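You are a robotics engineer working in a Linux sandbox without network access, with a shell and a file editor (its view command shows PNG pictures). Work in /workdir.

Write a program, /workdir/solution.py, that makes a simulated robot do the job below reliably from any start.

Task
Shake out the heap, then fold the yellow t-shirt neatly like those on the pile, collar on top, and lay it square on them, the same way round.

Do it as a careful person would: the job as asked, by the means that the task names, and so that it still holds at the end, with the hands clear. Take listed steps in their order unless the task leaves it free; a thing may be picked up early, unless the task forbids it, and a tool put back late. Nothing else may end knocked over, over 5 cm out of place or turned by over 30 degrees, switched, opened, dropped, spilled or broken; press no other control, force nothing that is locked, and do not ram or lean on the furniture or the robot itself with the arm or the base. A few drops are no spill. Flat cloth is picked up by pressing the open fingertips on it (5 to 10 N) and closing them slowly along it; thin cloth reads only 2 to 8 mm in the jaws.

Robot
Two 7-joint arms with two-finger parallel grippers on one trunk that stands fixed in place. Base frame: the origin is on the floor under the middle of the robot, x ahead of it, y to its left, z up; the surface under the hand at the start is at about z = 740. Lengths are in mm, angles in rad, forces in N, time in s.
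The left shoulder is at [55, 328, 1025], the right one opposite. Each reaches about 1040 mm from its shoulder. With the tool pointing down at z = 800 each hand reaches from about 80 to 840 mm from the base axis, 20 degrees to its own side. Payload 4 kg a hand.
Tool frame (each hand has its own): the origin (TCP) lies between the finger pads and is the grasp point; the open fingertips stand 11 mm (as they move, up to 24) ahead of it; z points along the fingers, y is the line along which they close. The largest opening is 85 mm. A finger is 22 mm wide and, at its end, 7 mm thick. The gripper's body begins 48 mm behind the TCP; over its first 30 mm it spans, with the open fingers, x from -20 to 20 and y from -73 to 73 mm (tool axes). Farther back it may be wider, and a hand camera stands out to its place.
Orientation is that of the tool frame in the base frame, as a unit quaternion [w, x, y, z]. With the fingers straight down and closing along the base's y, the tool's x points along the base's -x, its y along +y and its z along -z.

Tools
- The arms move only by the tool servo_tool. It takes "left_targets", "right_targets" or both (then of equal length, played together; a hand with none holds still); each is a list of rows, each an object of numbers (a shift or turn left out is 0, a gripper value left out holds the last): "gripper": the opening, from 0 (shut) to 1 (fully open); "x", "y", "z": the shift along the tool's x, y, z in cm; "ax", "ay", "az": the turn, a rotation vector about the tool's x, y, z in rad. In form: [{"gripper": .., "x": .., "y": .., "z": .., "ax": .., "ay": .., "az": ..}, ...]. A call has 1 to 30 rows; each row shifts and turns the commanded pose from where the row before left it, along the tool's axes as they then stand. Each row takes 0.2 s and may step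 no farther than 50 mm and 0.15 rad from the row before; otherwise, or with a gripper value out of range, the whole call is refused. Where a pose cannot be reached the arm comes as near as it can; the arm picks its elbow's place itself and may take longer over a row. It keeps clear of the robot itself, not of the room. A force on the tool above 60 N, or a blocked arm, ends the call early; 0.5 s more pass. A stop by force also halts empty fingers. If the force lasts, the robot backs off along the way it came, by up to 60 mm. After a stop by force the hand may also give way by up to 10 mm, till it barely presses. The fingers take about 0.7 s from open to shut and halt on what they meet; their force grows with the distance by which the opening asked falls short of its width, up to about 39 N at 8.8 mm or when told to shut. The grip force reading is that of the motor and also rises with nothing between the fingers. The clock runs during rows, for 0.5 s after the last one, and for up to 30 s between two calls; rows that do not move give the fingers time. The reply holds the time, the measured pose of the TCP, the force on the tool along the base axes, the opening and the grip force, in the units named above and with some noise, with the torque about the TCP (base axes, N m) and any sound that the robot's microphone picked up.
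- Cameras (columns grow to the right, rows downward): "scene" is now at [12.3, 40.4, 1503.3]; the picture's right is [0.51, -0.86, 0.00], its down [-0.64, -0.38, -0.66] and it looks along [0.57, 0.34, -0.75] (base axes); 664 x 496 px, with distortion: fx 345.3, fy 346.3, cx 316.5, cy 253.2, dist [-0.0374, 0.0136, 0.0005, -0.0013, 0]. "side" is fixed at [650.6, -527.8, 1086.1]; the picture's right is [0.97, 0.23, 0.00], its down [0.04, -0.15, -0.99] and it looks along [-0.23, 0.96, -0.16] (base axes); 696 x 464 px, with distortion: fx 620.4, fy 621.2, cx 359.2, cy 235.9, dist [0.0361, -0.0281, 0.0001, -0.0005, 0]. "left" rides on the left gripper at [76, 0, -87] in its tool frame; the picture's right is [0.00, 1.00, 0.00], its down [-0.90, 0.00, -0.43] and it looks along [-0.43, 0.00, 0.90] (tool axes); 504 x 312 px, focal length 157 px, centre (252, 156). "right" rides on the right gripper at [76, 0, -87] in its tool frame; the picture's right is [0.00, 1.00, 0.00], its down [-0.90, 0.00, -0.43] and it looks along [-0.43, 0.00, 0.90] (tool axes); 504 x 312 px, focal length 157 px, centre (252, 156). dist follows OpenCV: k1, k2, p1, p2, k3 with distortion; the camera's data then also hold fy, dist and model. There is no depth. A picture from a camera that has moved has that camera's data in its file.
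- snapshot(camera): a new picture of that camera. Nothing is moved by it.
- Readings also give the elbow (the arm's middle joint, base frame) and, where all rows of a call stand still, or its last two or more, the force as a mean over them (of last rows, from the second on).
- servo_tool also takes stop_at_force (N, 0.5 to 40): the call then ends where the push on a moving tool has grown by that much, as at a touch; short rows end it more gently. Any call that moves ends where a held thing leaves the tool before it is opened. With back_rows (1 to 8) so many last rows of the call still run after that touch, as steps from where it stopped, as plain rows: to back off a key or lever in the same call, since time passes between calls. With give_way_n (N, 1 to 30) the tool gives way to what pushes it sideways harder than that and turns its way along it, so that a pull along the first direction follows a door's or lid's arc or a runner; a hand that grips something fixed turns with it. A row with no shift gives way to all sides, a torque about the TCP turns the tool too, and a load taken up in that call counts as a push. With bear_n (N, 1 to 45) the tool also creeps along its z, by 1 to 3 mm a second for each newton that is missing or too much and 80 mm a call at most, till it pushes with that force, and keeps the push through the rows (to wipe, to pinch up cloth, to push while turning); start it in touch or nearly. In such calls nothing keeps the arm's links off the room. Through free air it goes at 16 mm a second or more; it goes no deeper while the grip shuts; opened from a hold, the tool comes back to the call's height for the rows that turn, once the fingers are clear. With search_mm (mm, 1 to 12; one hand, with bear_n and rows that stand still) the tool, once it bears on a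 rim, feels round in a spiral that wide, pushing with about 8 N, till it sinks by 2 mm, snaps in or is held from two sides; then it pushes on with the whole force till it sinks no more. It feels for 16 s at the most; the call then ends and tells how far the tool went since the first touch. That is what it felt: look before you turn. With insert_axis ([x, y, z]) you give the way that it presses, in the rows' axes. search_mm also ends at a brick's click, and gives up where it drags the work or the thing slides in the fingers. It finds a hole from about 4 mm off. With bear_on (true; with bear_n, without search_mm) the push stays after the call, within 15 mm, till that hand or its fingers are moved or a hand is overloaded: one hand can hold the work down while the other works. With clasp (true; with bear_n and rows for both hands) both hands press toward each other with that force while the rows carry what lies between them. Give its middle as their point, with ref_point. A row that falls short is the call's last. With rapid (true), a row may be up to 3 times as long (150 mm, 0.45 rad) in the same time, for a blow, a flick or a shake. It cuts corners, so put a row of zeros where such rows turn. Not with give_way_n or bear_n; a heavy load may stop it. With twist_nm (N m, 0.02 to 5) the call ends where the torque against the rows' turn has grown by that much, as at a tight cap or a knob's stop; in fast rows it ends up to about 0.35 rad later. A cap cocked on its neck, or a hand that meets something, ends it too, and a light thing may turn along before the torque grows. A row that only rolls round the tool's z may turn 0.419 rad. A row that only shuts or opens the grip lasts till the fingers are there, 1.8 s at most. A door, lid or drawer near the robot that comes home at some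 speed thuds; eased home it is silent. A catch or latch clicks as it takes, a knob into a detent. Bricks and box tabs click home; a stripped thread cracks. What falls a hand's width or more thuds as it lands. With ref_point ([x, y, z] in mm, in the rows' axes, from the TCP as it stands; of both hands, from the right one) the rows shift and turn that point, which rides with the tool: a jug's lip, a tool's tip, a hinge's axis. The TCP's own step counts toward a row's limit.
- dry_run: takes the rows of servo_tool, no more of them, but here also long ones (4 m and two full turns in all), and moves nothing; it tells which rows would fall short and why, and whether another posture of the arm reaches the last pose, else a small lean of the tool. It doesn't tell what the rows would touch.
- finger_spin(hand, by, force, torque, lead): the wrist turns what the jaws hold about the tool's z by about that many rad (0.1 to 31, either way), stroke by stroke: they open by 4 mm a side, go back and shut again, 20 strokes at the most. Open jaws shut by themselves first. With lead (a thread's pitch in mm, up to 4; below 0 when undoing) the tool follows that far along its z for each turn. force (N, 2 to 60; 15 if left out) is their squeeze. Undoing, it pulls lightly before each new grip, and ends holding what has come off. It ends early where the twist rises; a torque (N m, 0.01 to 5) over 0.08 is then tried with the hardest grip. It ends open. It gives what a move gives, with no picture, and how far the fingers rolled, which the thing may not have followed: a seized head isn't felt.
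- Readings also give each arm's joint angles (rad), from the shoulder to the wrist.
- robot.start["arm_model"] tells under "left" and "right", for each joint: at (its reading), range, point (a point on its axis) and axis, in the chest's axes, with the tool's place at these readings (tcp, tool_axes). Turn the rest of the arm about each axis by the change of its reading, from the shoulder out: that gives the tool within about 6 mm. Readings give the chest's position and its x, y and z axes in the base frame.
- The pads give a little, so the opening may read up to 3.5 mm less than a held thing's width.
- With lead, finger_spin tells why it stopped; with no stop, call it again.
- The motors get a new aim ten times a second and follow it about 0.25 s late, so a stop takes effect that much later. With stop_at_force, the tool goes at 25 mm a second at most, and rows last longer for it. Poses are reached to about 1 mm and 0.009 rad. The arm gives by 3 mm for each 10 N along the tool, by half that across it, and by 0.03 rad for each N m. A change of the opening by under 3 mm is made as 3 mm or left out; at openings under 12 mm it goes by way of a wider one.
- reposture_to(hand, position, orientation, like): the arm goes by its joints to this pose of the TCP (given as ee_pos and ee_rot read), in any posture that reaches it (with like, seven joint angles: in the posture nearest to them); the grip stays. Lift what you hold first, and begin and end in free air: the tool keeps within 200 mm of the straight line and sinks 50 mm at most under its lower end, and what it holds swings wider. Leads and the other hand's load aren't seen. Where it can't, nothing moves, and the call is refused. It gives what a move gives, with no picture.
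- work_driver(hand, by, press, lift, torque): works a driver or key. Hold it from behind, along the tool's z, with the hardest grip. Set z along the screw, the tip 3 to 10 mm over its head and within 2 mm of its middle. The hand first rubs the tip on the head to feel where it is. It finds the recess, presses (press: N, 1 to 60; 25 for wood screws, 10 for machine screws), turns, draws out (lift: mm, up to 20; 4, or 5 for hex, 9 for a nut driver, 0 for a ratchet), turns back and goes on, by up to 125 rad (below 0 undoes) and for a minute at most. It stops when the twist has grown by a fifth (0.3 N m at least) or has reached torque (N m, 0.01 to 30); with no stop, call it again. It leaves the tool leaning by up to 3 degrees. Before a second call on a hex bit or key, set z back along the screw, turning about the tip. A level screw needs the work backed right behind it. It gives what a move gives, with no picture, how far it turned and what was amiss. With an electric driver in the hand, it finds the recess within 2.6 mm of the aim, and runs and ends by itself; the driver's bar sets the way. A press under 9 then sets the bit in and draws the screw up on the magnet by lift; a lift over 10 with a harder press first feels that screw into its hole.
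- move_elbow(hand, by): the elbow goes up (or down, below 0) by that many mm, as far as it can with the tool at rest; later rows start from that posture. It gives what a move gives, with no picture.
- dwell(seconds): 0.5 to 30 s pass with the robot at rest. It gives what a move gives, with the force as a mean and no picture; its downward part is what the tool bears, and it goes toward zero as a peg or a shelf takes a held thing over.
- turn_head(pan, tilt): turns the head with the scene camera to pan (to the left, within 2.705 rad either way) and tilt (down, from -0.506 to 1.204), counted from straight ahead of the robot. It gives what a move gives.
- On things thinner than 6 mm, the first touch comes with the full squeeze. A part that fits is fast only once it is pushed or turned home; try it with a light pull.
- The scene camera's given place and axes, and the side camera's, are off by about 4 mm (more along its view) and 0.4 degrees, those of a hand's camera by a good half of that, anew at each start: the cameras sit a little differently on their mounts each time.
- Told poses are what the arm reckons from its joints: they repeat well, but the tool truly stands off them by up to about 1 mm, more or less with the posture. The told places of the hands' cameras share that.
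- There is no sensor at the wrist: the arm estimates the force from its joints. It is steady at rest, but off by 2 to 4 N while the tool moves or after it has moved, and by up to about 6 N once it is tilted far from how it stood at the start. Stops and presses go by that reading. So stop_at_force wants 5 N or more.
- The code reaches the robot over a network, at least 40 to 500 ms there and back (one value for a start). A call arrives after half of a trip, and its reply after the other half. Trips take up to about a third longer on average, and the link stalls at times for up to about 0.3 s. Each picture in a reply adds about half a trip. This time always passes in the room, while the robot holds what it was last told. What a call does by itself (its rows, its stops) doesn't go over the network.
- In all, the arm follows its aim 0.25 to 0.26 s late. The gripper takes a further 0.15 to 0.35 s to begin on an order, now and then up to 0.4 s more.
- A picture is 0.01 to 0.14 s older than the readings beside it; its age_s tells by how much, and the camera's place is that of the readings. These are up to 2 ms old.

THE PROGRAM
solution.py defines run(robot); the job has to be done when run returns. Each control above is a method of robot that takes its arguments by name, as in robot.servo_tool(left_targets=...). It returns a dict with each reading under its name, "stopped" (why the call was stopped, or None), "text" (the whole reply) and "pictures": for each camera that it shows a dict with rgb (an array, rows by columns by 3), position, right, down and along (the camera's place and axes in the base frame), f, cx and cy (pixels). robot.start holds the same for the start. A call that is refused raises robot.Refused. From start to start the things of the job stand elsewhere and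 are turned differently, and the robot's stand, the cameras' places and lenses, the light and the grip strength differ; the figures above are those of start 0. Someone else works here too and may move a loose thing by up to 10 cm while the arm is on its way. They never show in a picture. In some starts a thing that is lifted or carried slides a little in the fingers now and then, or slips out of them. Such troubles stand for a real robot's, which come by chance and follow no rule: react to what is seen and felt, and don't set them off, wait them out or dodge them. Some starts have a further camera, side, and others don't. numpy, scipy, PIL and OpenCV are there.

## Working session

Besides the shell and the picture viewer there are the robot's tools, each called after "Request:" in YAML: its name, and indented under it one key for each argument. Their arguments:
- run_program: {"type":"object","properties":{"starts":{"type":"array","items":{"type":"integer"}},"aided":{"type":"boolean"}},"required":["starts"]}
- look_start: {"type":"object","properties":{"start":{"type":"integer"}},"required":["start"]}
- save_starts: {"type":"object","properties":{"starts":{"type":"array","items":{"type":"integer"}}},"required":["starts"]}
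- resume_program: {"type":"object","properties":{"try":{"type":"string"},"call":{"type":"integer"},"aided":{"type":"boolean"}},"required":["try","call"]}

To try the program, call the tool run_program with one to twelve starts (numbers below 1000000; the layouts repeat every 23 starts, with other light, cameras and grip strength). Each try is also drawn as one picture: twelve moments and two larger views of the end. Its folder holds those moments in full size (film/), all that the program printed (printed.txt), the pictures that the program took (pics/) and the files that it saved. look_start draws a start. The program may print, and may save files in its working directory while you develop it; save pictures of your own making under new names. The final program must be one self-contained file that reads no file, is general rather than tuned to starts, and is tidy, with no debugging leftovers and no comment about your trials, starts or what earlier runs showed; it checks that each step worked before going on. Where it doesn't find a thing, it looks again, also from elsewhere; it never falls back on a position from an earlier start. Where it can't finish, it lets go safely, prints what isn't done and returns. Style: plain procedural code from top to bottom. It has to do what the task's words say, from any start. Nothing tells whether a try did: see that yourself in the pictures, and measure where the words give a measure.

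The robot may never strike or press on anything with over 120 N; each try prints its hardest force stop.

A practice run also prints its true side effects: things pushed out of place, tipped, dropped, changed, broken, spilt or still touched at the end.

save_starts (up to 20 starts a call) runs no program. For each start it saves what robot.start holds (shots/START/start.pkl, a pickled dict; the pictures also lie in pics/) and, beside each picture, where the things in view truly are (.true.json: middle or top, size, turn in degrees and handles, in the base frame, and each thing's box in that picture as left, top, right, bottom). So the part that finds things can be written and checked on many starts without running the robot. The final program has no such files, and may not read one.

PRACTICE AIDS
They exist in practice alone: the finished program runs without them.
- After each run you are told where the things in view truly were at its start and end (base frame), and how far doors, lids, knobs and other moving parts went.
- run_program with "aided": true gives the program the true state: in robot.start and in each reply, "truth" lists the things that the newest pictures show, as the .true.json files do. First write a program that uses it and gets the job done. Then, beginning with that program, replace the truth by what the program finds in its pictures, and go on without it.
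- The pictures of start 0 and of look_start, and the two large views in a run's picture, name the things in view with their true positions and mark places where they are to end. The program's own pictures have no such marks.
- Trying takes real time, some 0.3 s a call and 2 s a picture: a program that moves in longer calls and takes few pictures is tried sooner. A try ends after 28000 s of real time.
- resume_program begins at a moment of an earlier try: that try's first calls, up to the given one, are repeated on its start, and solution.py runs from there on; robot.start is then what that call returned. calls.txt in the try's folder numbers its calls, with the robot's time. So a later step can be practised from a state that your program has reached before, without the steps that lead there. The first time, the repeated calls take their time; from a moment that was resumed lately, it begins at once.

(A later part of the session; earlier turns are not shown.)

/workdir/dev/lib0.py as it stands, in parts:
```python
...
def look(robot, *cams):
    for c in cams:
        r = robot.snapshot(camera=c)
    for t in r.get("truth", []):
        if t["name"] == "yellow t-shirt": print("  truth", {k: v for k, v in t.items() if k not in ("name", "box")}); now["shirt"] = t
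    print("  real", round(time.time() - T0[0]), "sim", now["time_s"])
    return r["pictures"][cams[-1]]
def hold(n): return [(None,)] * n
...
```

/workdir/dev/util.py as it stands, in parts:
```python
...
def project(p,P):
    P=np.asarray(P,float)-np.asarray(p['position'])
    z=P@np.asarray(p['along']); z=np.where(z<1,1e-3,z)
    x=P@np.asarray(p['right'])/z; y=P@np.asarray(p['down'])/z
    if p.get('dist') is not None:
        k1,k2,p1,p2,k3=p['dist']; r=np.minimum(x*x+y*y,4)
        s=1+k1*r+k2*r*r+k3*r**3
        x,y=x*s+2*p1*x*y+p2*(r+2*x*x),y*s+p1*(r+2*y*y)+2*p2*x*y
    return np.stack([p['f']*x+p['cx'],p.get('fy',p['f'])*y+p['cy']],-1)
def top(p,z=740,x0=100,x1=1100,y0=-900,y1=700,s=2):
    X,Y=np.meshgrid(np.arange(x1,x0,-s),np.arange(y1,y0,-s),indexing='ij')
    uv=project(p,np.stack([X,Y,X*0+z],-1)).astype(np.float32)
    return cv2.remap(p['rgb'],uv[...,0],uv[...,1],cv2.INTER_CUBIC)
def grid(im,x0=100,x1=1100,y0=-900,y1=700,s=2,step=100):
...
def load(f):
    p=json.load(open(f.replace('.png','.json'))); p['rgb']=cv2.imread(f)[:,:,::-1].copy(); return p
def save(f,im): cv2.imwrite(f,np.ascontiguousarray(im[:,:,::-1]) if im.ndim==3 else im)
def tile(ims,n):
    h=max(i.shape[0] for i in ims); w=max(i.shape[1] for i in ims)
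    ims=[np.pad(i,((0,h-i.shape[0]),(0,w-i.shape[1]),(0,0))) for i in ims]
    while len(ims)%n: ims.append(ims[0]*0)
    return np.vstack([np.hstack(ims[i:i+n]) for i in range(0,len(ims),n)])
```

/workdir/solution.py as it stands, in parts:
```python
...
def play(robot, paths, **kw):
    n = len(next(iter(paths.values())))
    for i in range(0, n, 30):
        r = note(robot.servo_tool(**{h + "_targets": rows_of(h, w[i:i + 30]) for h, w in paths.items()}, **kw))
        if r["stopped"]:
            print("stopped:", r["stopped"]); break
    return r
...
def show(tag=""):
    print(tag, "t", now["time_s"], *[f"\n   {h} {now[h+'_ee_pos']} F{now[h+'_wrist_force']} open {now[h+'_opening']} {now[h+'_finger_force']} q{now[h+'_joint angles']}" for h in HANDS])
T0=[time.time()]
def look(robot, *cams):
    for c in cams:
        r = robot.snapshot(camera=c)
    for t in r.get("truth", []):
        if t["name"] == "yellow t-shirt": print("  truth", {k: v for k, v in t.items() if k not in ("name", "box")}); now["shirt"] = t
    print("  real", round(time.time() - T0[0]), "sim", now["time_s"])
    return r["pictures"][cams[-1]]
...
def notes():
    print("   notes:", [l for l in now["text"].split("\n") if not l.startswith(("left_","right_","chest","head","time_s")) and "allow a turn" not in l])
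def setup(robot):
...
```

View /workdir/dev/o.png

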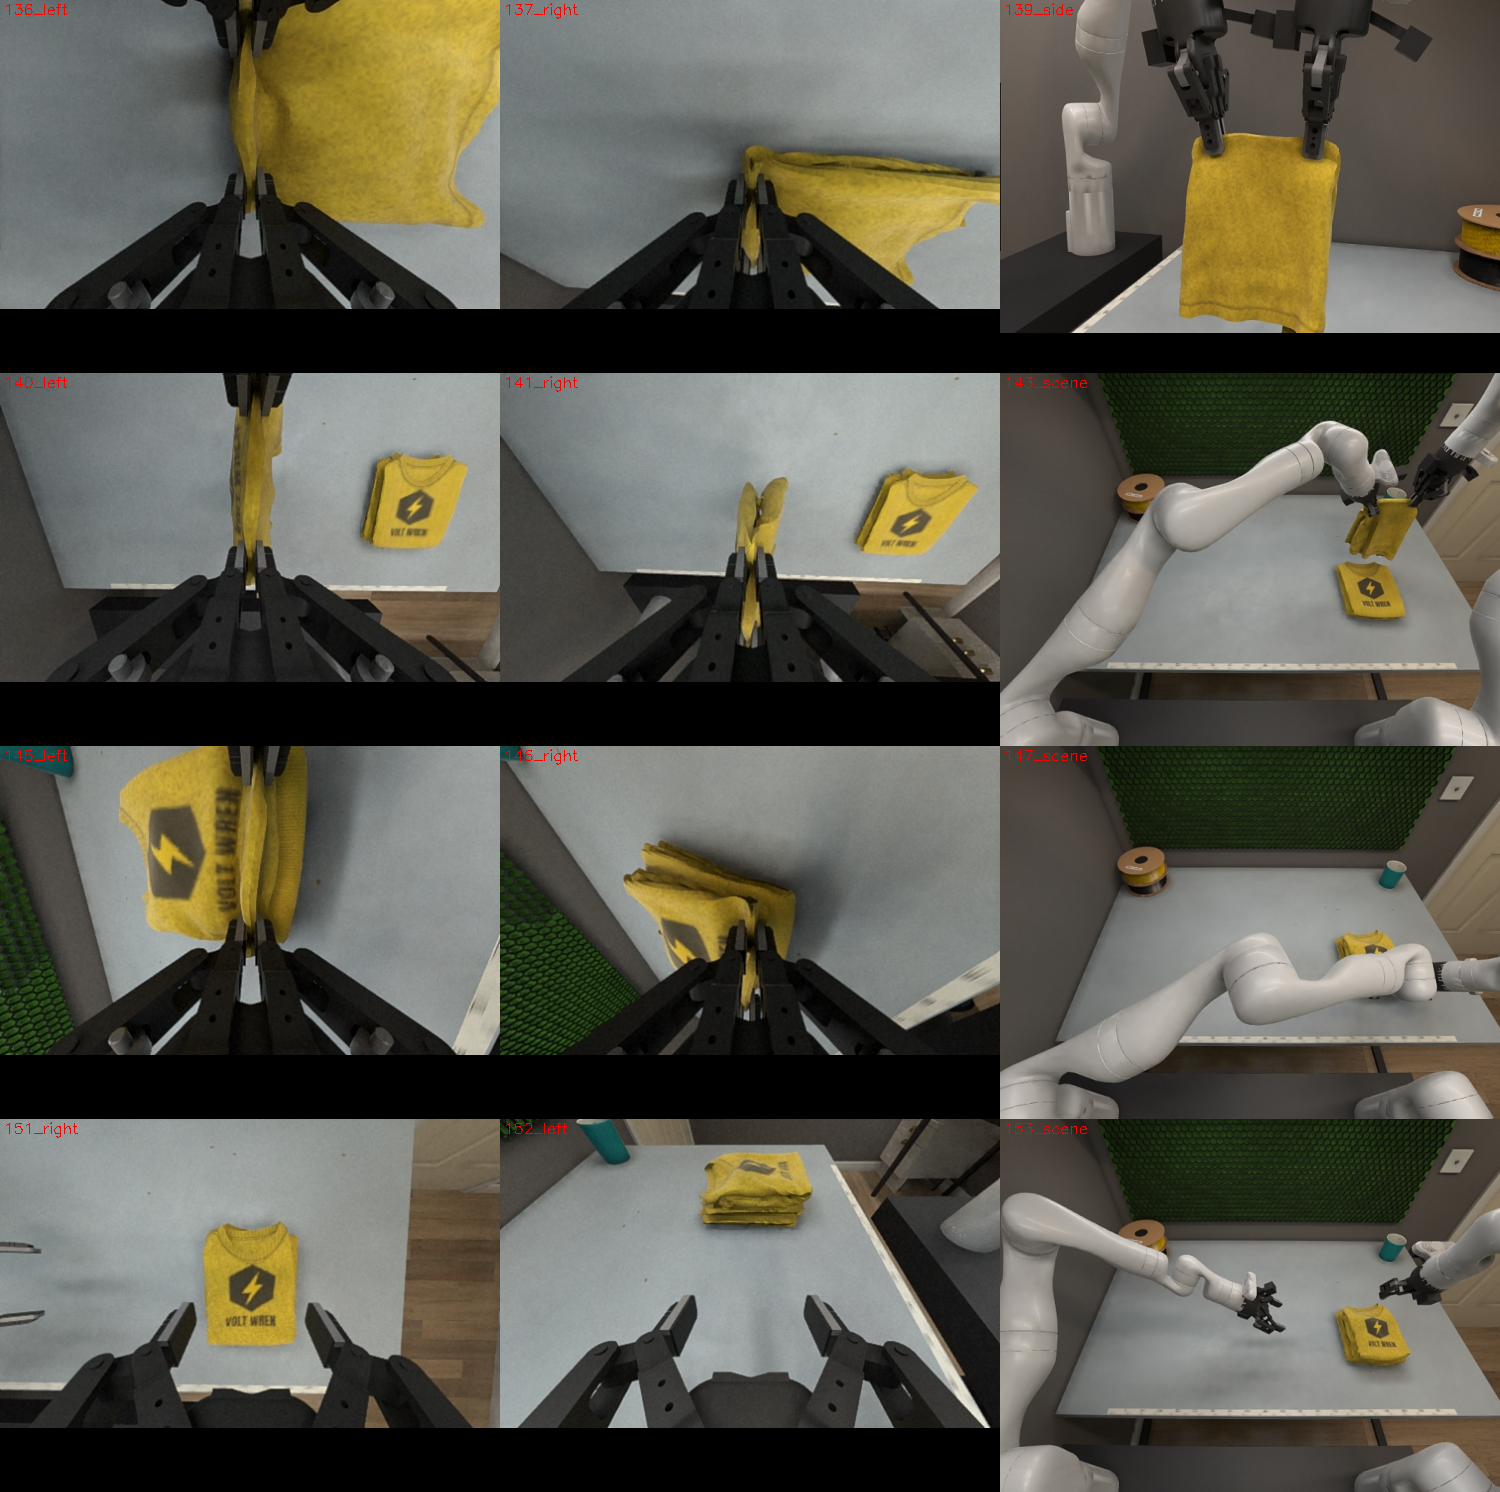

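```bash
cd /workdir/dev; cat > t1.py <<'E'
from util import *
ims=[]
k=dict(x0=100,x1=1100,y0=-800,y1=700,s=4)
for i in range(23):
    s=pickle.load(open(f'../shots/{i}/start.pkl','rb'))
    a=top(s['pictures']['right'],z=782,**k); b=top(s['pictures']['left'],**k)
    f=a.astype(float); y=(f[...,:2].min(-1)-f[...,2])/(f.sum(-1)+20)>0.16
    y[:,:220]=0
    r,c=np.nonzero(y); P=np.c_[1100-4*r,700-4*c].astype(np.float32)
    (cx,cy),(w,h),an=cv2.minAreaRect(P)
    print(i,round(cx),round(cy),round(w),round(h),round((an+45)%90-45))
    a[:,:150]=b[:,:150]
    a=grid(a,step=200,**k); cv2.putText(a,str(i),(40,20),0,0.6,(255,0,0),2); ims.append(a)
save('o.png',tile(ims,4))
E
python3 t1.py
```

```text
0 488 -418 204 200 0
1 628 -430 434 961 -14
2 573 -445 199 212 -8
3 401 -454 207 204 16
4 448 -444 205 200 18
5 419 -443 127 201 -17
6 488 -428 197 218 -27
7 450 -412 201 201 3
8 468 -469 199 215 -21
9 436 -339 208 201 7
10 550 -502 208 216 8
11 379 -461 208 397 -5
12 441 -480 202 216 18
13 440 -483 205 204 18
14 353 -396 286 202 18
15 441 -451 196 203 2
16 459 -384 132 249 -35
17 634 -389 370 913 -3
18 405 -477 205 205 16
19 423 -456 166 205 -18
20 396 -474 203 205 -11
21 536 -384 322 217 38
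22 493 -420 205 208 23
```

View /workdir/dev/o.png

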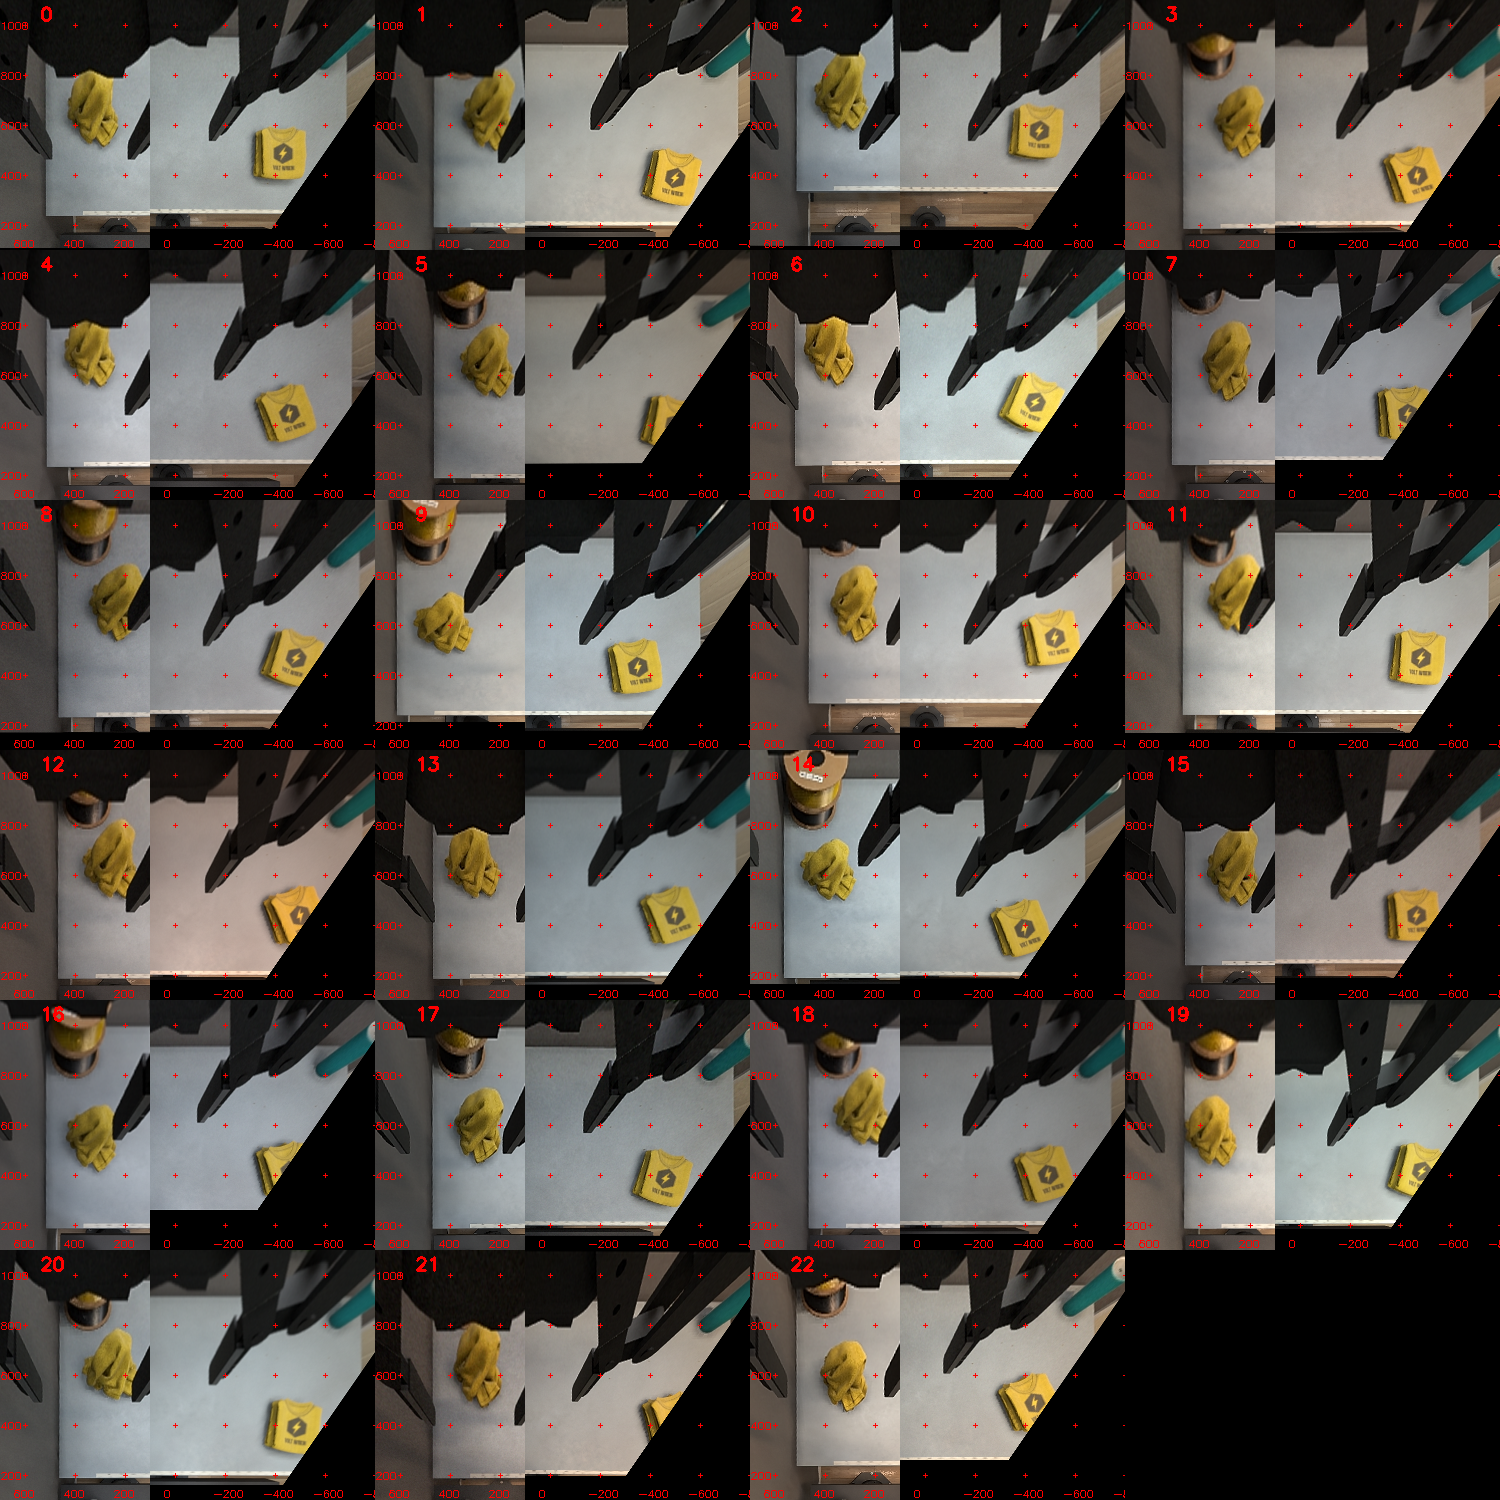

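```bash
cd /workdir; cat > dev/src.py <<'E'
"""Shake out a heaped t-shirt, fold it like those on the pile and lay it on them.

Lengths are in mm, angles in rad. A waypoint is (fingertip point, tool rotation, opening);
None, or an entry left out, keeps what was there before.
"""
import cv2
import numpy as np
from scipy import ndimage
from scipy.spatial.transform import Rotation

PI = np.pi
HANDS = ("left", "right")
SIDE = {"left": 1, "right": -1}
OTHER = {"left": "right", "right": "left"}
UP = np.array([0.0, 0.0, 1.0])

# The robot.
SHOULDER = {"left": np.array([60.0, 330.0, 1025.0]), "right": np.array([60.0, -330.0, 1025.0])}
UPPER_ARM, FOREARM, WRIST_TO_TIP = 421.0, 314.0, 334.0
TCP_TO_TIP = 24.0
FULL_OPENING = 85.0
EMPTY_OPENING = 0.7
CAMERA_OUT, CAMERA_BACK = 76.0, 111.0
FINGER_ROW = 165

# The garment, lying flat, and how much of an edge the jaws take.
HEM_WIDTH, SHIRT_LENGTH, SLEEVE_SPAN = 315.0, 425.0, 470.0
BITE = 27.0

# The map onto which pictures are laid.
CELL = 2.0
GRID = np.stack(np.meshgrid(np.arange(100, 1100, CELL), np.arange(-900, 700, CELL), indexing="ij"), -1)

now = {}
room = {}


class Setback(Exception):
    """A step did not work; the shirt has to be looked at anew."""


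class Missed(Setback):
    """The fingers closed on nothing."""


# ---------------------------------------------------------------- geometry

def unit(v):
    return np.asarray(v, float) / max(np.linalg.norm(v), 1e-9)


def heading(angle):
    return np.array([np.cos(angle), np.sin(angle)])


def angle_of(v):
    return float(np.arctan2(v[1], v[0]))


def wrap(angle):
    return (angle + PI) % (2 * PI) - PI


def left_of(v):
    return np.array([-v[1], v[0]])


def above(xy, height):
    return np.array([xy[0], xy[1], room["table"] + height])


def turned(rotvec):
    return Rotation.from_rotvec(rotvec).as_matrix()


def pointing_down(yaw):
    """Fingers straight down, the camera side of the hand toward yaw."""
    c, s = np.cos(yaw), np.sin(yaw)
    return np.array([[c, s, 0.0], [s, -c, 0.0], [0.0, 0.0, -1.0]])


def tilted(R, toward, angle):
    """R with the fingertips swung toward a level direction."""
    return turned(angle * np.array([toward[1], -toward[0], 0.0])) @ R


def finger_drop(R, opening):
    """How far the lowest finger corner stands under the point where the shut tips meet."""
    retreat = 56.7 - np.sqrt(57.0 ** 2 - (opening / 2 - 6) ** 2)
    return (opening / 2 + 7) * abs(R[2, 1]) + 11 * abs(R[2, 0]) - retreat * abs(R[2, 2])


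def reach_fault(hand, point, R):
    """1 where the wrist would be too far out or bent too much, -1 where too near, else 0."""
    wrist = point - SHOULDER[hand] - WRIST_TO_TIP * R[:, 2]
    span, level = np.linalg.norm(wrist), np.linalg.norm(wrist[:2])
    if span > 712:
        return 1
    if span < 290:
        return -1
    pitch = np.arctan2(level, wrist[2]) + np.arccos((FOREARM ** 2 + span ** 2 - UPPER_ARM ** 2) / (2 * FOREARM * span))
    forearm = np.append(np.sin(pitch) * unit(wrist[:2]), np.cos(pitch))
    return int(forearm @ R[:, 2] < np.cos(1.85))


def within_reach(hand, point, R):
    """R, leant no more than the arm needs to bring the fingertips to point."""
    fault = reach_fault(hand, point, R)
    if not fault:
        return R
    outward = unit(point - SHOULDER[hand])
    axis = unit(np.cross(R[:, 2], outward))
    bad, good = 0.0, np.arccos(R[:, 2] @ outward) if fault > 0 else -1.0
    for _ in range(10):
        lean = (bad + good) / 2
        if reach_fault(hand, point, turned(axis * lean) @ R) == fault:
            bad = lean
        else:
            good = lean
    return turned(axis * good) @ R


# ---------------------------------------------------------------- moving

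def rotation(hand):
    w, x, y, z = now[hand + "_ee_rot"]
    return Rotation.from_quat([x, y, z, w]).as_matrix()


def tip(hand):
    return np.array(now[hand + "_ee_pos"], float) + TCP_TO_TIP * rotation(hand)[:, 2]


def holds(hand):
    return EMPTY_OPENING < now[hand + "_opening"] < 17


def step_between(a, b):
    """Shift of the TCP and turn from pose a to pose b, in the tool axes of a."""
    shift = (b[0] - TCP_TO_TIP * b[1][:, 2]) - (a[0] - TCP_TO_TIP * a[1][:, 2])
    return a[1].T @ shift, Rotation.from_matrix(a[1].T @ b[1]).as_rotvec()


def leg_poses(hand, start, waypoint, count):
    point, R, opening = (tuple(waypoint) + (None, None, None))[:3]
    point = start[0] if point is None else np.asarray(point, float)
    R = within_reach(hand, point, start[1] if R is None else R)
    turn = Rotation.from_matrix(start[1].T @ R).as_rotvec()
    poses = []
    for part in np.arange(1, count + 1) / count:
        between = start[0] + part * (point - start[0])
        poses.append((between, within_reach(hand, between, start[1] @ turned(part * turn)), opening))
    return poses


def plan(ways, step, turn):
    """Cut the hands' waypoints into equally many poses, no more than step and turn apart."""
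    paths = {hand: [(tip(hand), rotation(hand), None)] for hand in ways}
    for waypoints in zip(*ways.values()):
        count = 1
        while True:
            legs = {hand: leg_poses(hand, paths[hand][-1], w, count) for hand, w in zip(ways, waypoints)}
            steps = [step_between(a, b) for hand, leg in legs.items() for a, b in zip(paths[hand][-1:] + leg, leg)]
            excess = max(max(np.linalg.norm(s) / step, np.linalg.norm(t) / turn) for s, t in steps)
            if excess <= 1:
                break
            if count > 200:
                raise Setback("there is no smooth way for the arms")
            count = max(count + 1, int(count * min(excess, 3)))
        for hand, leg in legs.items():
            paths[hand] += leg
    return {hand: path[1:] for hand, path in paths.items()}


def rows_for(hand, poses):
    rows, last = [], (tip(hand), rotation(hand))
    for pose in poses:
        shift, turn = step_between(last, pose)
        row = dict(zip(("x", "y", "z", "ax", "ay", "az"), map(float, np.append(shift / 10, turn))))
        if pose[2] is not None:
            row["gripper"] = float(pose[2] / FULL_OPENING)
        rows.append(row)
        last = pose
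    return rows


def move(robot, ways, step=45.0, turn=0.13, **options):
    """Take the hands through their waypoints together, and check that they got there."""
    paths = plan(ways, step, turn)
    for first in range(0, max(map(len, paths.values())), 30):
        part = {hand: path[first:first + 30] for hand, path in paths.items()}
        now.update(robot.servo_tool(**{hand + "_targets": rows_for(hand, part[hand]) for hand in part}, **options))
        if now["stopped"] and "stop_at_force" in options:
            return
        if now["stopped"]:
            raise Setback(now["stopped"])
        for hand in part:
            if np.linalg.norm(tip(hand) - part[hand][-1][0]) > 20:
                raise Setback(f"the {hand} hand fell short of its goal")


def settle_arm(robot, hand, point):
    """Go by the joints to point, with the elbow up and the camera side of the hand inward."""
    yaw = -SIDE[hand] * PI / 2
    swing = -SIDE[hand] * angle_of(point - SHOULDER[hand])
    x, y, z, w = Rotation.from_matrix(pointing_down(yaw)).as_quat()
    now.update(robot.reposture_to(hand=hand, position=(point + TCP_TO_TIP * UP).tolist(), orientation=[w, x, y, z],
                                  like=[swing + 0.2, 0.2, 0.2, 1.6, 0.0, 1.4, PI / 2 - swing]))


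def park(robot):
    """Take both hands out of the head camera's view of the table."""
    move(robot, {hand: [([380, y, 1060], pointing_down(-SIDE[hand] * PI / 2))] for hand, y in zip(HANDS, (300, -380))})


def pair_way(stations, half, grips):
    """Waypoints of two hands that hold an edge between them.

    A station is (middle xy, height, the direction that the pair faces, tilt of the fingers
    toward it); grips are the hands' rotations for a pair that faces along x.
    """
    ways = {hand: [] for hand in HANDS}
    for middle, height, facing, tilt in stations:
        for hand in HANDS:
            point = above(middle + SIDE[hand] * half * left_of(heading(facing)), height)
            ways[hand].append((point, tilted(turned(facing * UP) @ grips[hand], heading(facing), tilt)))
    return ways


def pair_now():
    """Middle, half distance and facing of the two hands."""
    across = (tip("left") - tip("right"))[:2]
    return (tip("left") + tip("right"))[:2] / 2, np.linalg.norm(across) / 2, wrap(angle_of(across) - PI / 2)


def pinch(robot, spots, layers=2, bite=BITE):
    """Pinch up edges of the cloth; spots gives each hand (point of the edge, way into the cloth, rotation).

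    One finger presses on the cloth and stays there, the other comes along the table toward it.
    """
    opening = bite + 19
    down, shut = {}, {}
    for hand, (edge, inward, R) in spots.items():
        R = within_reach(hand, above(edge - 10 * inward, 0), R)
        start = above(edge + (bite - opening / 2) * inward, 0.35 * layers)
        travel = np.append(inward, 0) * opening / 2
        low = start + finger_drop(R, opening) * UP
        down[hand] = [(low + gap * UP, R, opening) for gap in (70, 14, 4, 0)]
        shut[hand] = [(start + gone * travel + finger_drop(R, (1 - gone) * opening) * UP, R, left * opening)
                      for left, gone in ((0.75, 0.1), (0.5, 0.25), (0.28, 0.48), (0, 0.7), (0, 0.9), (0, 1))]
        shut[hand] += [(shut[hand][-1][0] + gap * UP,) for gap in (2, 12)]
    move(robot, down)
    move(robot, shut)
    if not all(holds(hand) for hand in spots):
        release(robot, {hand: -spots[hand][1] for hand in spots})
        raise Missed("the fingers did not get hold of the cloth")


def release(robot, outward, stroke=35.0):
    """Open the fingers, stroke the edge that they held flat, and lift them."""
    ways = {}
    for hand, way in outward.items():
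        here, way = tip(hand), np.append(way, 0)
        ways[hand] = [(here + 2 * way, None, 20), (here + 4 * way,), (here + 6 * way,), (here + stroke / 2 * way + 2 * UP,),
                      (here + stroke * way + 6 * UP,), (here + (stroke + 5) * way + 85 * UP,)]
    move(robot, ways)


def shake(robot, hands, across):
    """Jerk the hanging shirt up and down, then to and fro."""
    sideways = 45 * np.append(across, 0)
    offsets = [-90 * UP, 0 * UP] * 2 + [sideways, -sideways, sideways, 0 * UP]
    move(robot, {hand: [(tip(hand) + offset, rotation(hand)) for offset in offsets for _ in range(2)] for hand in hands},
         step=140, turn=0.42, rapid=True)


def let_go(robot):
    """Put down on the table whatever is held, and lift the open hands."""
    holding = [hand for hand in HANDS if holds(hand)]
    if len(holding) == 1:
        hand, idle = holding[0], OTHER[holding[0]]
        aside = above([tip(idle)[0], tip(idle)[1] + 60 * SIDE[idle]], max(tip(idle)[2] - room["table"], 150))
        aside[1] = min(aside[1], 340)
        move(robot, {idle: [(aside, None, 40), ([380, 340 * SIDE[idle], 1060], pointing_down(-SIDE[idle] * PI / 2))]})
        lay_strip(robot, hand)
    elif holding:
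        middle, half, facing = pair_now()
        shift = np.append(room["middle"] - middle, 0)
        move(robot, {hand: [(above(tip(hand), 300),), (above(tip(hand) + shift, 300),), (above(tip(hand) + shift, 40),)]
                     for hand in HANDS})
    move(robot, {hand: [(tip(hand) + 3 * UP, None, 50), (tip(hand) + 6 * UP,), (tip(hand) + 9 * UP,),
                        (above(tip(hand), 250),)] for hand in HANDS})


# ---------------------------------------------------------------- seeing

def pixels_of(picture, points):
    ray = points - np.asarray(picture["position"])
    depth = np.maximum(ray @ np.asarray(picture["along"]), 1e-3)
    x, y = ray @ np.asarray(picture["right"]) / depth, ray @ np.asarray(picture["down"]) / depth
    if picture.get("dist") is not None:
        k1, k2, p1, p2, k3 = picture["dist"]
        r = np.minimum(x * x + y * y, 3)
        scale = 1 + k1 * r + k2 * r ** 2 + k3 * r ** 3
        x, y = x * scale + 2 * p1 * x * y + p2 * (r + 2 * x * x), y * scale + p1 * (r + 2 * y * y) + 2 * p2 * x * y
    return picture["f"] * x + picture["cx"], picture.get("fy", picture["f"]) * y + picture["cy"]


def take(robot, camera):
    picture = dict(robot.snapshot(camera=camera)["pictures"][camera])
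    picture["rgb"] = np.ascontiguousarray(picture["rgb"][:FINGER_ROW] if camera in HANDS else picture["rgb"])
    return picture


def top_view(pictures, height):
    """The pictures laid on a level plane, each cell from the nearest camera that sees it."""
    points = np.dstack([GRID, np.full(GRID.shape[:2], room["table"] + height)])
    colours, nearest = np.zeros(points.shape, np.float32), np.full(GRID.shape[:2], np.inf)
    for picture in pictures:
        col, row = (np.clip(a, -9, 9999).astype(np.float32) for a in pixels_of(picture, points))
        rows, cols = picture["rgb"].shape[:2]
        distance = np.linalg.norm(points - picture["position"], axis=2)
        better = (col > 1) & (col < cols - 2) & (row > 1) & (row < rows - 2) & (distance < nearest)
        colours[better] = cv2.remap(picture["rgb"].astype(np.float32), col - 0.5, row - 0.5, cv2.INTER_LINEAR)[better]
        nearest[better] = distance[better]
    return colours


def yellow_in(colours):
    colours = cv2.GaussianBlur(colours, (0, 0), 0.8)
    red, green, blue = np.moveaxis(colours, 2, 0)
    yellow = (np.minimum(red, green) - blue > 0.15 * (red + green + blue + 15)) & (red > 0.85 * green)
    return ndimage.binary_opening(yellow, iterations=2)


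def patches_in(yellow):
    """The yellow patches, largest first, with their cells, outline and the print that they enclose."""
    labels, _ = ndimage.label(ndimage.binary_fill_holes(ndimage.binary_closing(yellow, iterations=2)))
    patches = []
    for label in np.flatnonzero(np.bincount(labels.ravel())[1:] * CELL ** 2 > 2500) + 1:
        mask = labels == label
        rim = max(cv2.findContours(mask.astype(np.uint8), cv2.RETR_EXTERNAL, cv2.CHAIN_APPROX_NONE)[0], key=len)[:, 0]
        cells = GRID[mask]
        patches.append({"mask": mask, "cells": cells, "outline": GRID[rim[:, 1], rim[:, 0]], "print": mask & ~yellow,
                        "area": len(cells) * CELL ** 2, "middle": cells.mean(0)})
    return sorted(patches, key=lambda patch: -patch["area"])


def covered(patch, points):
    """The share of points that lie on the patch."""
    index = np.round((points.reshape(-1, 2) - GRID[0, 0]) / CELL).astype(int)
    index = np.clip(index, 0, np.array(GRID.shape[:2]) - 1)
    return patch["mask"][index[:, 0], index[:, 1]].mean()


def emblem_of(patch):
    """Middle of the emblem on the chest, or None where it doesn't show."""
    solid = ndimage.binary_opening(ndimage.binary_fill_holes(ndimage.binary_closing(patch["print"])), iterations=9)
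    return GRID[solid].mean(0) if solid.sum() * CELL ** 2 > 1200 else None


def box_of(patch, roughly):
    """The rectangle round a patch; its "along" is the axis nearest to roughly."""
    turn = np.radians(cv2.minAreaRect(patch["outline"].astype(np.float32))[2])
    along = max((heading(turn + k * PI / 2) for k in range(4)), key=lambda axis: axis @ roughly)
    axes = np.array([along, left_of(along)])
    low, high = np.percentile(patch["cells"] @ axes.T, [0.2, 99.8], axis=0)
    length, width = high - low + CELL
    return {"middle": (low + high) / 2 @ axes, "along": along, "length": length, "width": width,
            "fill": patch["area"] / (length * width)}


def look_down(robot, spots, height=370.0):
    """Pictures from the hand cameras, each held over its spot."""
    ways = {}
    for hand, (x, y) in spots.items():
        point = above([np.clip(x, 330, 650), min(y + SIDE[hand] * CAMERA_OUT, 360)], height - CAMERA_BACK)
        ways[hand] = [(point, pointing_down(-SIDE[hand] * PI / 2))]
    move(robot, ways)
    return [take(robot, hand) for hand in spots]


def shirt_in(pictures, height=4.0):
    """The largest yellow patch that is not the pile."""
    yellow, pile = yellow_in(top_view(pictures, height)), room["pile"]
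    corners = np.array([pile["middle"] + a * (pile["length"] / 2 + 25) * pile["along"]
                        + b * (pile["width"] / 2 + 25) * left_of(pile["along"]) for a in (-1, 1) for b in (-1, 1)])
    free = np.ones(yellow.shape, np.uint8)
    for picture in pictures:
        eye = np.asarray(picture["position"])
        stretch = (eye[2] - room["table"]) / (eye[2] - room["table"] - pile["height"])
        shadow = (np.vstack([corners, eye[:2] + stretch * (corners - eye[:2])]) - GRID[0, 0]) / CELL
        cv2.fillConvexPoly(free, cv2.convexHull(shadow[:, ::-1].astype(np.int32)), 0)
    patches = patches_in(yellow & (free > 0))
    if not patches:
        raise Setback("the shirt is not to be seen")
    return patches[0]


def survey(robot, around, height=4.0, also=()):
    """The shirt as both hand cameras see it from above the given points."""
    x, y = (np.min(around, axis=0) + np.max(around, axis=0)) / 2
    y = np.clip(y, -300, 174)
    return shirt_in(look_down(robot, {hand: (x, y + 110 * SIDE[hand]) for hand in HANDS}) + list(also), height)


def table_edge(colours):
    """x of the table's near edge: where its even, pale top ends."""
    profile = np.median(colours[:, np.abs(GRID[0, :, 1] + 50) < 150], axis=1).min(axis=1)
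    xs = GRID[:, 0, 0]
    off = (profile < 0.7 * np.median(profile[(xs > 420) & (xs < 520)])) & (xs < 450)
    return xs[off].max() if off.any() else xs[0]


def pile_in(pictures, height):
    """The patch that is a full rectangle with the emblem on it, and its box; None if there is none."""
    for patch in patches_in(yellow_in(top_view(pictures, height))):
        emblem = emblem_of(patch)
        if emblem is not None and 25000 < patch["area"] < 70000:
            box = box_of(patch, unit(emblem - GRID[patch["print"]].mean(0)))
            if box["fill"] > 0.82:
                return dict(box, height=height, emblem=emblem)
    return None


def find_pile(robot):
    """Find the pile with the head camera, then measure it from two places with the right hand's."""
    for pan in (0.0, -0.5, 0.5):
        now.update(robot.turn_head(pan=pan, tilt=0.9))
        rough = pile_in([take(robot, "scene")], 30.0)
        if rough:
            break
    if pan:
        now.update(robot.turn_head(pan=0.0, tilt=0.9))
    if not rough:
        raise Setback("the pile is not to be seen")
    x, y = np.clip(rough["middle"][0], 330, 650), rough["middle"][1] + 30
    pictures = [look_down(robot, {"right": (at, y)})[0] for at in (x + (150 if x < 480 else -150), x)]
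    chest = np.linalg.norm(GRID - rough["middle"], axis=2) < 70
    heights = np.arange(10.0, 130.0, 2.0)
    scores = []
    for height in heights:
        points = np.column_stack([GRID[chest], np.full(chest.sum(), room["table"] + height)])
        a, b = (ndimage.map_coordinates(p["rgb"][..., 0].astype(float), pixels_of(p, points)[::-1], order=1) for p in pictures)
        scores.append(np.corrcoef(a, b)[0, 1])
    pile = pile_in(pictures[1:], heights[np.nanargmax(scores)])
    if not pile:
        raise Setback("the pile can't be measured")
    room["pile"] = pile


# ---------------------------------------------------------------- getting ready

def ready_arms(robot):
    room["table"] = 740.0
    move(robot, {"right": [([400, -330, 1060], pointing_down(PI / 2))], "left": [([400, min(tip("left")[1], 330) - 80, 1060],)]})
    settle_arm(robot, "left", np.array([400.0, 250.0, 1060.0]))
    settle_arm(robot, "right", np.array([380.0, -380.0, 1060.0]))


def learn_room(robot):
    """Feel the table's height, find its edge and the pile, and choose where to work."""
    now.update(robot.turn_head(pan=0.0, tilt=0.9))
    colours = top_view([take(robot, "scene")], 0.0)
    edge = table_edge(colours)
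    clearance = ndimage.distance_transform_edt(~yellow_in(colours)) * CELL
    free = GRID[(clearance > 130) & (GRID[..., 0] > edge + 100)]
    spot = free[np.argmin(np.linalg.norm(free - [450, -150], axis=1))]
    move(robot, {"right": [(above(spot, 120), None, 0), (above(spot, 20),)]})
    move(robot, {"right": [(above(spot, -20),)]}, step=4, stop_at_force=6)
    if now["stopped"]:
        room["table"] = tip("right")[2]
    move(robot, {"right": [(above(spot, 120), None, 50)]})
    park(robot)
    find_pile(robot)
    room["middle"] = np.array([max(510.0, edge + 255), np.clip(room["pile"]["middle"][1] + 420, 0, 100)])


# ---------------------------------------------------------------- shaking out

def corners_of(patch):
    """Pointed places of the outline, each with the way from it into the cloth."""
    hull = cv2.convexHull(patch["outline"].astype(np.float32))
    corners = []
    for point in cv2.approxPolyDP(hull, 7, True)[:, 0].astype(float):
        near = patch["cells"][np.linalg.norm(patch["cells"] - point, axis=1) < 45]
        corners.append((point, unit(near.mean(0) - point)))
    return corners


def corner_spot(hand, corner):
    """How a hand takes a corner: closing along the way into the cloth, with the wrist at ease."""
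    point, inward = corner
    easy = (angle_of(point - SHOULDER[hand][:2]) - SIDE[hand] * PI / 2) / 2
    yaw = min((angle_of(inward) + k * PI / 2 for k in (-1, 1)), key=lambda a: abs(wrap(a - easy)))
    return point + 5 * inward, inward, pointing_down(yaw)


def rim_line(patch, origin, along, out, first, last):
    """Offset and slope of the patch's edge on the out side, between two distances along."""
    local = (patch["cells"] - origin) @ np.array([along, out]).T
    marks = np.array([(at, local[np.abs(local[:, 0] - at) < 3, 1].max(initial=-999)) for at in np.arange(first, last, 8.0)])
    i, j = np.triu_indices(len(marks), len(marks) // 3)
    slope = np.median((marks[j, 1] - marks[i, 1]) / (marks[j, 0] - marks[i, 0]))
    return np.median(marks[:, 1] - slope * marks[:, 0]), slope


def hem_of(patch):
    """Middle of the hem and the way from it to the collar, where it lies open with both corners."""
    corners = [point for point, _ in corners_of(patch)]
    best, hem = 0.86, None
    for a in corners:
        for b in corners:
            half = np.linalg.norm(b - a) / 2
            if not 0.85 < 2 * half / HEM_WIDTH < 1.1:
                continue
            middle, across = (a + b) / 2, unit(b - a)
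            axes = np.array([across, left_of(across)])
            u, v = np.linspace(14 - half, half - 14, 30), np.linspace(20, 130, 15)
            inside = [np.column_stack([u, 0 * u + 22])] + [np.column_stack([0 * v + s * (half - 18), v]) for s in (-1, 1)]
            outside = [np.column_stack([u, 0 * u - 22])] + [np.column_stack([0 * v + s * (half + 22), v]) for s in (-1, 1)]
            score = covered(patch, middle + np.vstack(inside) @ axes) - covered(patch, middle + np.vstack(outside) @ axes)
            score += half / 1e4
            if score > best:
                best, hem = score, {"middle": middle, "up": left_of(across), "half": half}
    return hem


def lay_strip(robot, hand):
    """Lift the shirt by one hand, shake it and draw it out along the table."""
    x, y = room["middle"]
    s, R = SIDE[hand], pointing_down(0.0)
    move(robot, {hand: [(above(tip(hand), max(220, tip(hand)[2] - room["table"])),), (above([x, y + 80 * s], 640), R)]})
    shake(robot, [hand], heading(PI / 2))
    move(robot, {hand: [(above([x, y + s * dy], height), R) for dy, height in ((-190, 530), (30, 280), (250, 50), (290, 25))]})


def spread(robot):
    """Lift the shirt by the two ends in the hands, pull it wide, shake it and lay it down."""
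    middle, half, facing = pair_now()
    grips = {hand: tilted(pointing_down(0.0), [0, -SIDE[hand]], 0.35) for hand in HANDS}
    x, y = room["middle"]
    high = np.array([x, min(y, 30)])
    move(robot, {hand: [(above(tip(hand), 100),)] + way for hand, way in pair_way([(high, 500, 0, 0.4)], half, grips).items()})
    half = max(half, min(taut_half(take(robot, "scene")), SLEEVE_SPAN / 2) - 12)
    move(robot, pair_way([(high, 500, 0, 0.4)], half, grips))
    shake(robot, HANDS, heading(0))
    lay = [(np.array([x + dx, high[1]]), height, 0, tilt) for dx, height, tilt in ((230, 380, 0.4), (70, 230, 0.2), (-120, 40, 0), (-160, 25, 0))]
    move(robot, pair_way(lay, half, grips))
    move(robot, {hand: [(tip(hand) + 3 * UP, None, 45), (tip(hand) + 6 * UP,), (tip(hand) + 9 * UP,),
                        (tip(hand) + [0, 25 * SIDE[hand], 25],), (tip(hand) + [0, 25 * SIDE[hand], 100],)] for hand in HANDS})


def taut_half(picture):
    """Half the length of the cloth's top edge as it sags between the hands."""
    line = np.linspace(tip("left"), tip("right"), 9)
    drops = np.arange(0.0, 250.0, 3.0)
    yellow = yellow_in(picture["rgb"].astype(np.float32)).astype(float)
    for point in line[1:-1]:
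        seen = ndimage.map_coordinates(yellow, pixels_of(picture, point - np.outer(drops, UP))[::-1], order=0) > 0
        point[2] -= drops[np.argmax(seen)]
    return np.linalg.norm(np.diff(line, axis=0), axis=1).sum() / 2


def open_heap(robot, shirt, round_number):
    """Go from end to end of the hanging shirt till the hands hold two far ends, then spread it."""
    hand = "left" if shirt["middle"][1] > -100 else "right"
    handy = unit([300, 0] - shirt["middle"])
    corners = sorted(corners_of(shirt), key=lambda c: -np.linalg.norm(c[0] - shirt["middle"]) - 0.7 * (c[0] - shirt["middle"]) @ handy)
    pinch(robot, {hand: corner_spot(hand, corners[round_number % 2])})
    for regrips_left in (2, 1, 0):
        lay_strip(robot, hand)
        free, held = OTHER[hand], tip(hand)[:2]
        strip = shirt_in(look_down(robot, {free: room["middle"] + [0, 10 * SIDE[free]]}, 420))
        end = max(corners_of(strip), key=lambda c: np.linalg.norm(c[0] - held))
        wide = np.linalg.norm(end[0] - held) > 0.8 * SLEEVE_SPAN or not regrips_left
        if not wide:
            release(robot, {hand: heading(SIDE[hand] * PI / 2)})
            move(robot, {hand: [([380, 340 * SIDE[hand], 1060], pointing_down(-SIDE[hand] * PI / 2))]})
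        pinch(robot, {free: corner_spot(free, end)})
        if wide:
            return spread(robot)
        hand = free


def lay_by_hem(robot, shirt, hem):
    """Hang the shirt from its hem corners, shake it and lay it out with the hem to the left."""
    facing = angle_of(hem["up"] if emblem_of(shirt) is None else -hem["up"])
    if abs(facing) > 2.0:
        facing = wrap(facing + PI)
    grips = {hand: pointing_down(-SIDE[hand] * (PI / 2 - 0.2)) for hand in HANDS}
    spots = {hand: (hem["middle"] + SIDE[hand] * (hem["half"] - 16) * left_of(heading(facing)), hem["up"],
                    turned(facing * UP) @ grips[hand]) for hand in HANDS}
    pinch(robot, spots)
    middle, half, facing = pair_now()
    centre = room["middle"]
    move(robot, pair_way([(middle + 30 * hem["up"], 110, facing, 0), ((middle + 120 * hem["up"] + centre) / 2, 330, 0.8 * facing, 0),
                          (centre, 540, 0, 0.5)], half, grips))
    shake(robot, HANDS, heading(0))
    left = heading(PI / 2)
    lay = [(centre - 100 * left, 480, -PI / 4, 0.4)]
    lay += [(centre + dy * left, height, -PI / 2, tilt)
            for dy, height, tilt in ((-230, 440, 0.5), (-190, 370, 0.5), (-20, 215, 0.2), (140, 35, 0), (175, 8, 0), (185, 6, 0))]
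    move(robot, pair_way(lay, half + 2, grips))
    release(robot, {hand: left for hand in HANDS}, 50)


def flat_frame(shirt, hem):
    """Origin, axes and measures of a shirt that lies open on its front with the hem to the left, else None."""
    if hem is None or emblem_of(shirt) is not None or hem["up"][1] > -0.9:
        return None
    origin, up = hem["middle"], hem["up"]
    (far, far_slope), (near, near_slope) = (rim_line(shirt, origin, up, s * left_of(up), 30, 210) for s in (1, -1))
    origin, up = origin + (far - near) / 2 * left_of(up), unit(up + (far_slope - near_slope) / 2 * left_of(up))
    origin = origin - rim_line(shirt, origin, left_of(up), -up, -110, 110)[0] * up
    u, v = ((shirt["cells"] - origin) @ np.array([left_of(up), up]).T).T
    frame = {"origin": origin, "up": up, "half": (far + near) / 2 + 60 * (far_slope + near_slope), "length": v.max(),
             "collar": u[v > v.max() - 35].mean(), "sleeves": min(u.max(), -u.min())}
    lies_open = (frame["length"] > 0.94 * SHIRT_LENGTH and frame["half"] > 0.46 * HEM_WIDTH and abs(frame["collar"]) < 20
                 and frame["sleeves"] > frame["half"] + 35)
    return frame if lies_open and np.linalg.norm(shirt["middle"] - room["middle"]) < 110 else None


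def shake_out(robot):
    """Work on the shirt till it lies open on its front; returns it and its frame."""
    hem_lifts = 0
    for round_number in range(8):
        park(robot)
        overview = take(robot, "scene")
        shirt = survey(robot, shirt_in([overview], 15.0)["outline"], also=[overview])
        hem = hem_of(shirt)
        while hem and hem_lifts < 3:
            frame = flat_frame(shirt, hem)
            if frame:
                return shirt, frame
            lay_by_hem(robot, shirt, hem)
            hem_lifts += 1
            shirt = survey(robot, [room["middle"]])
            hem = hem_of(shirt)
        hem_lifts = 0
        open_heap(robot, shirt, round_number)
    raise Setback("the shirt does not come to lie open")


# ---------------------------------------------------------------- folding

def swing_over(robot, folds, rest):
    """Carry held edges in half circles over their creases; folds gives each hand (end point, way of travel)."""
    ways = {}
    for hand, (end, way) in folds.items():
        start, R = tip(hand)[:2], rotation(hand)
        radius = np.linalg.norm(end - start) / 2
        lean = np.arcsin(-R[:2, 2] @ way)
        ways[hand] = [(above(start + (end - start) * (1 - np.cos(t)) / 2, 8 + (rest - 8) * t / PI + 0.85 * radius * np.sin(t)),
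                       tilted(R, -way, (0.65 - lean) * max(0.0, 1.4 * t / PI - 0.4))) for t in np.linspace(0, PI, 11)[1:]]
    move(robot, ways)
    release(robot, {hand: way for hand, (_, way) in folds.items()})


def fold_side(robot, shirt, frame, side):
    """Fold one side with its sleeve onto the back: side 1 is the far one."""
    origin, up = frame["origin"], frame["up"]
    out = side * left_of(up)
    seam, slope = rim_line(shirt, origin, up, out, 30, 210)
    crease = seam + 120 * slope - frame["half"] + room["pile"]["width"] / 2 - 3
    u, v = ((shirt["cells"] - origin) @ np.array([out, up]).T).T
    places = {"left": v[(u > seam - 45) & (u < seam - 15)].min() + 24, "right": v[(v > 200) & (u > u[v > 200].max() - 28)].mean()}
    spots, folds = {}, {}
    for hand, at in places.items():
        edge = np.percentile(u[np.abs(v - at) < 10], 99)
        spots[hand] = (origin + at * up + edge * out, -out, pointing_down(angle_of(SIDE[hand] * up)))
        folds[hand] = (origin + at * up + (2 * crease - edge + BITE + 6) * out, -out)
    pinch(robot, spots)
    swing_over(robot, folds, 17)
    shirt = survey(robot, shirt["outline"], 8.0)
    u = (shirt["cells"] - origin) @ out
    offset, slope = rim_line(shirt, origin, up, out, 20, 370)
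    if max(abs(offset - crease), abs(offset + 370 * slope - crease), u.max() - crease) > 20:
        raise Setback("a side fold is not straight")
    return shirt


def fold_in_half(robot, shirt, frame):
    """Fold the hem up onto the back of the shoulders."""
    box = box_of(shirt, frame["up"])
    up, out = box["along"], left_of(box["along"])
    crease = box["length"] / 2 - (room["pile"]["length"] - 12)
    spots, folds = {}, {}
    for hand in HANDS:
        line = box["middle"] + SIDE[hand] * (box["width"] / 2 - 32) * out
        edge = -rim_line(shirt, line, out, -up, -20, 21)[0]
        R = tilted(pointing_down(angle_of(SIDE[hand] * out)), -SIDE[hand] * out, 0.15)
        spots[hand] = (line + edge * up, up, R)
        folds[hand] = (line + (2 * crease - edge - BITE - 3 - 22) * up, up)
    pinch(robot, spots, layers=4, bite=BITE + 3)
    swing_over(robot, folds, 24)
    move(robot, {hand: [(tip(hand) + np.append(SIDE[hand] * (40 * out - 70 * up), 50),)] for hand in HANDS})
    shirt = survey(robot, [box["middle"] + box["length"] / 4 * up], 14.0)
    box = box_of(shirt, up)
    if abs(box["width"] - room["pile"]["width"]) > 24 or abs(box["length"] + 12 - room["pile"]["length"]) > 24 or box["fill"] < 0.85:
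        raise Setback("the folded shirt is not the size of those on the pile")
    return shirt


def lay_on_pile(robot, shirt, frame):
    """Hang the folded shirt from its crease, turn it and lay it on the pile from the collar end back."""
    box = box_of(shirt, frame["up"])
    up, half = box["along"], box["width"] / 2 - 30
    facing = angle_of(-up)
    grips = {"left": tilted(pointing_down(-PI / 2), [0, -1], 0.35), "right": tilted(pointing_down(-PI / 2), [0, 1], 0.05)}
    spots = {}
    for hand in HANDS:
        line = box["middle"] + SIDE[hand] * half * left_of(-up)
        spots[hand] = (line - rim_line(shirt, line, left_of(up), -up, -20, 21)[0] * up, up, turned(facing * UP) @ grips[hand])
    pinch(robot, spots, layers=8, bite=BITE + 8)
    middle, half, facing = pair_now()
    move(robot, pair_way([(middle + d * up, height, facing, 0) for d, height in ((15, 80), (80, 190), (150, 270))], half, grips))
    pile = room["pile"]
    along, top, hang = pile["along"], pile["height"], pile["length"] - 32
    end = pile["middle"] - (pile["length"] / 2 - 28) * along
    goal = angle_of(along)
    over = end + (hang + 5) * along
    move(robot, pair_way([((middle + 150 * up + over) / 2, top + hang + 50, (facing + goal) / 2, 0.3),
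                          (over, top + hang + 25, goal, 0.8)], half, grips))
    lay = [(end + ahead * hang * along, top + 14 + height * hang, goal, 0.8)
           for ahead, height in ((1.0, 0.92), (0.8, 0.8), (0.5, 0.6), (0.25, 0.36), (0.08, 0.13), (0, 0))]
    move(robot, pair_way(lay, half, grips), step=30)
    release(robot, {hand: -along for hand in HANDS}, 40)


def check_pile(robot):
    park(robot)
    pile = room["pile"]
    pictures = look_down(robot, {"right": pile["middle"] + [0, 30]}, 400)
    top = pile_in(pictures, pile["height"] + 15)
    park(robot)
    return top


def run(robot):
    now.update(robot.start)
    ready_arms(robot)
    learn_room(robot)
    for _ in range(2):
        try:
            shirt, frame = shake_out(robot)
            for side in (1, -1):
                shirt = fold_side(robot, shirt, frame, side)
            shirt = fold_in_half(robot, shirt, frame)
            lay_on_pile(robot, shirt, frame)
            check_pile(robot)
            return
        except (Setback, robot.Refused) as trouble:
            print("Setback:", trouble)
            let_go(robot)
E
cat > dev/dbg.py <<'E'


# ======== development wrapper
import time as _time, pickle as _pickle
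_T0=_time.time(); _N=[0]; _LAST={}; _LOG=[]; _LIMIT=float("@LIMIT@")
np.set_printoptions(precision=1,suppress=True,linewidth=200)
def _short(x):
    if isinstance(x,dict):
        if "mask" in x: return f"patch(area={x['area']:.0f},mid={x['middle']})"
        if "rgb" in x: return "pic"
        return "{"+", ".join(f"{k}:{_short(v)}" for k,v in x.items())+"}"
    if isinstance(x,np.ndarray):
        if x.shape==(2,) and abs(np.linalg.norm(x)-1)<1e-3: return f"<{np.degrees(angle_of(x)):.1f}>"
        return str(x) if x.size<5 else "arr"
    if isinstance(x,(list,tuple)): return "["+", ".join(map(_short,x))+"]"
    if isinstance(x,float): return f"{x:.2f}"
    return str(x) if isinstance(x,(int,str,type(None))) else ""
def _img(name):
    cv2.imwrite(name,np.ascontiguousarray(_LAST["im"][::-1,::-1,::-1]))
def _px(p): return (int((p[1]+900)/CELL),int((p[0]-100)/CELL))
def _trace(name,enter=False):
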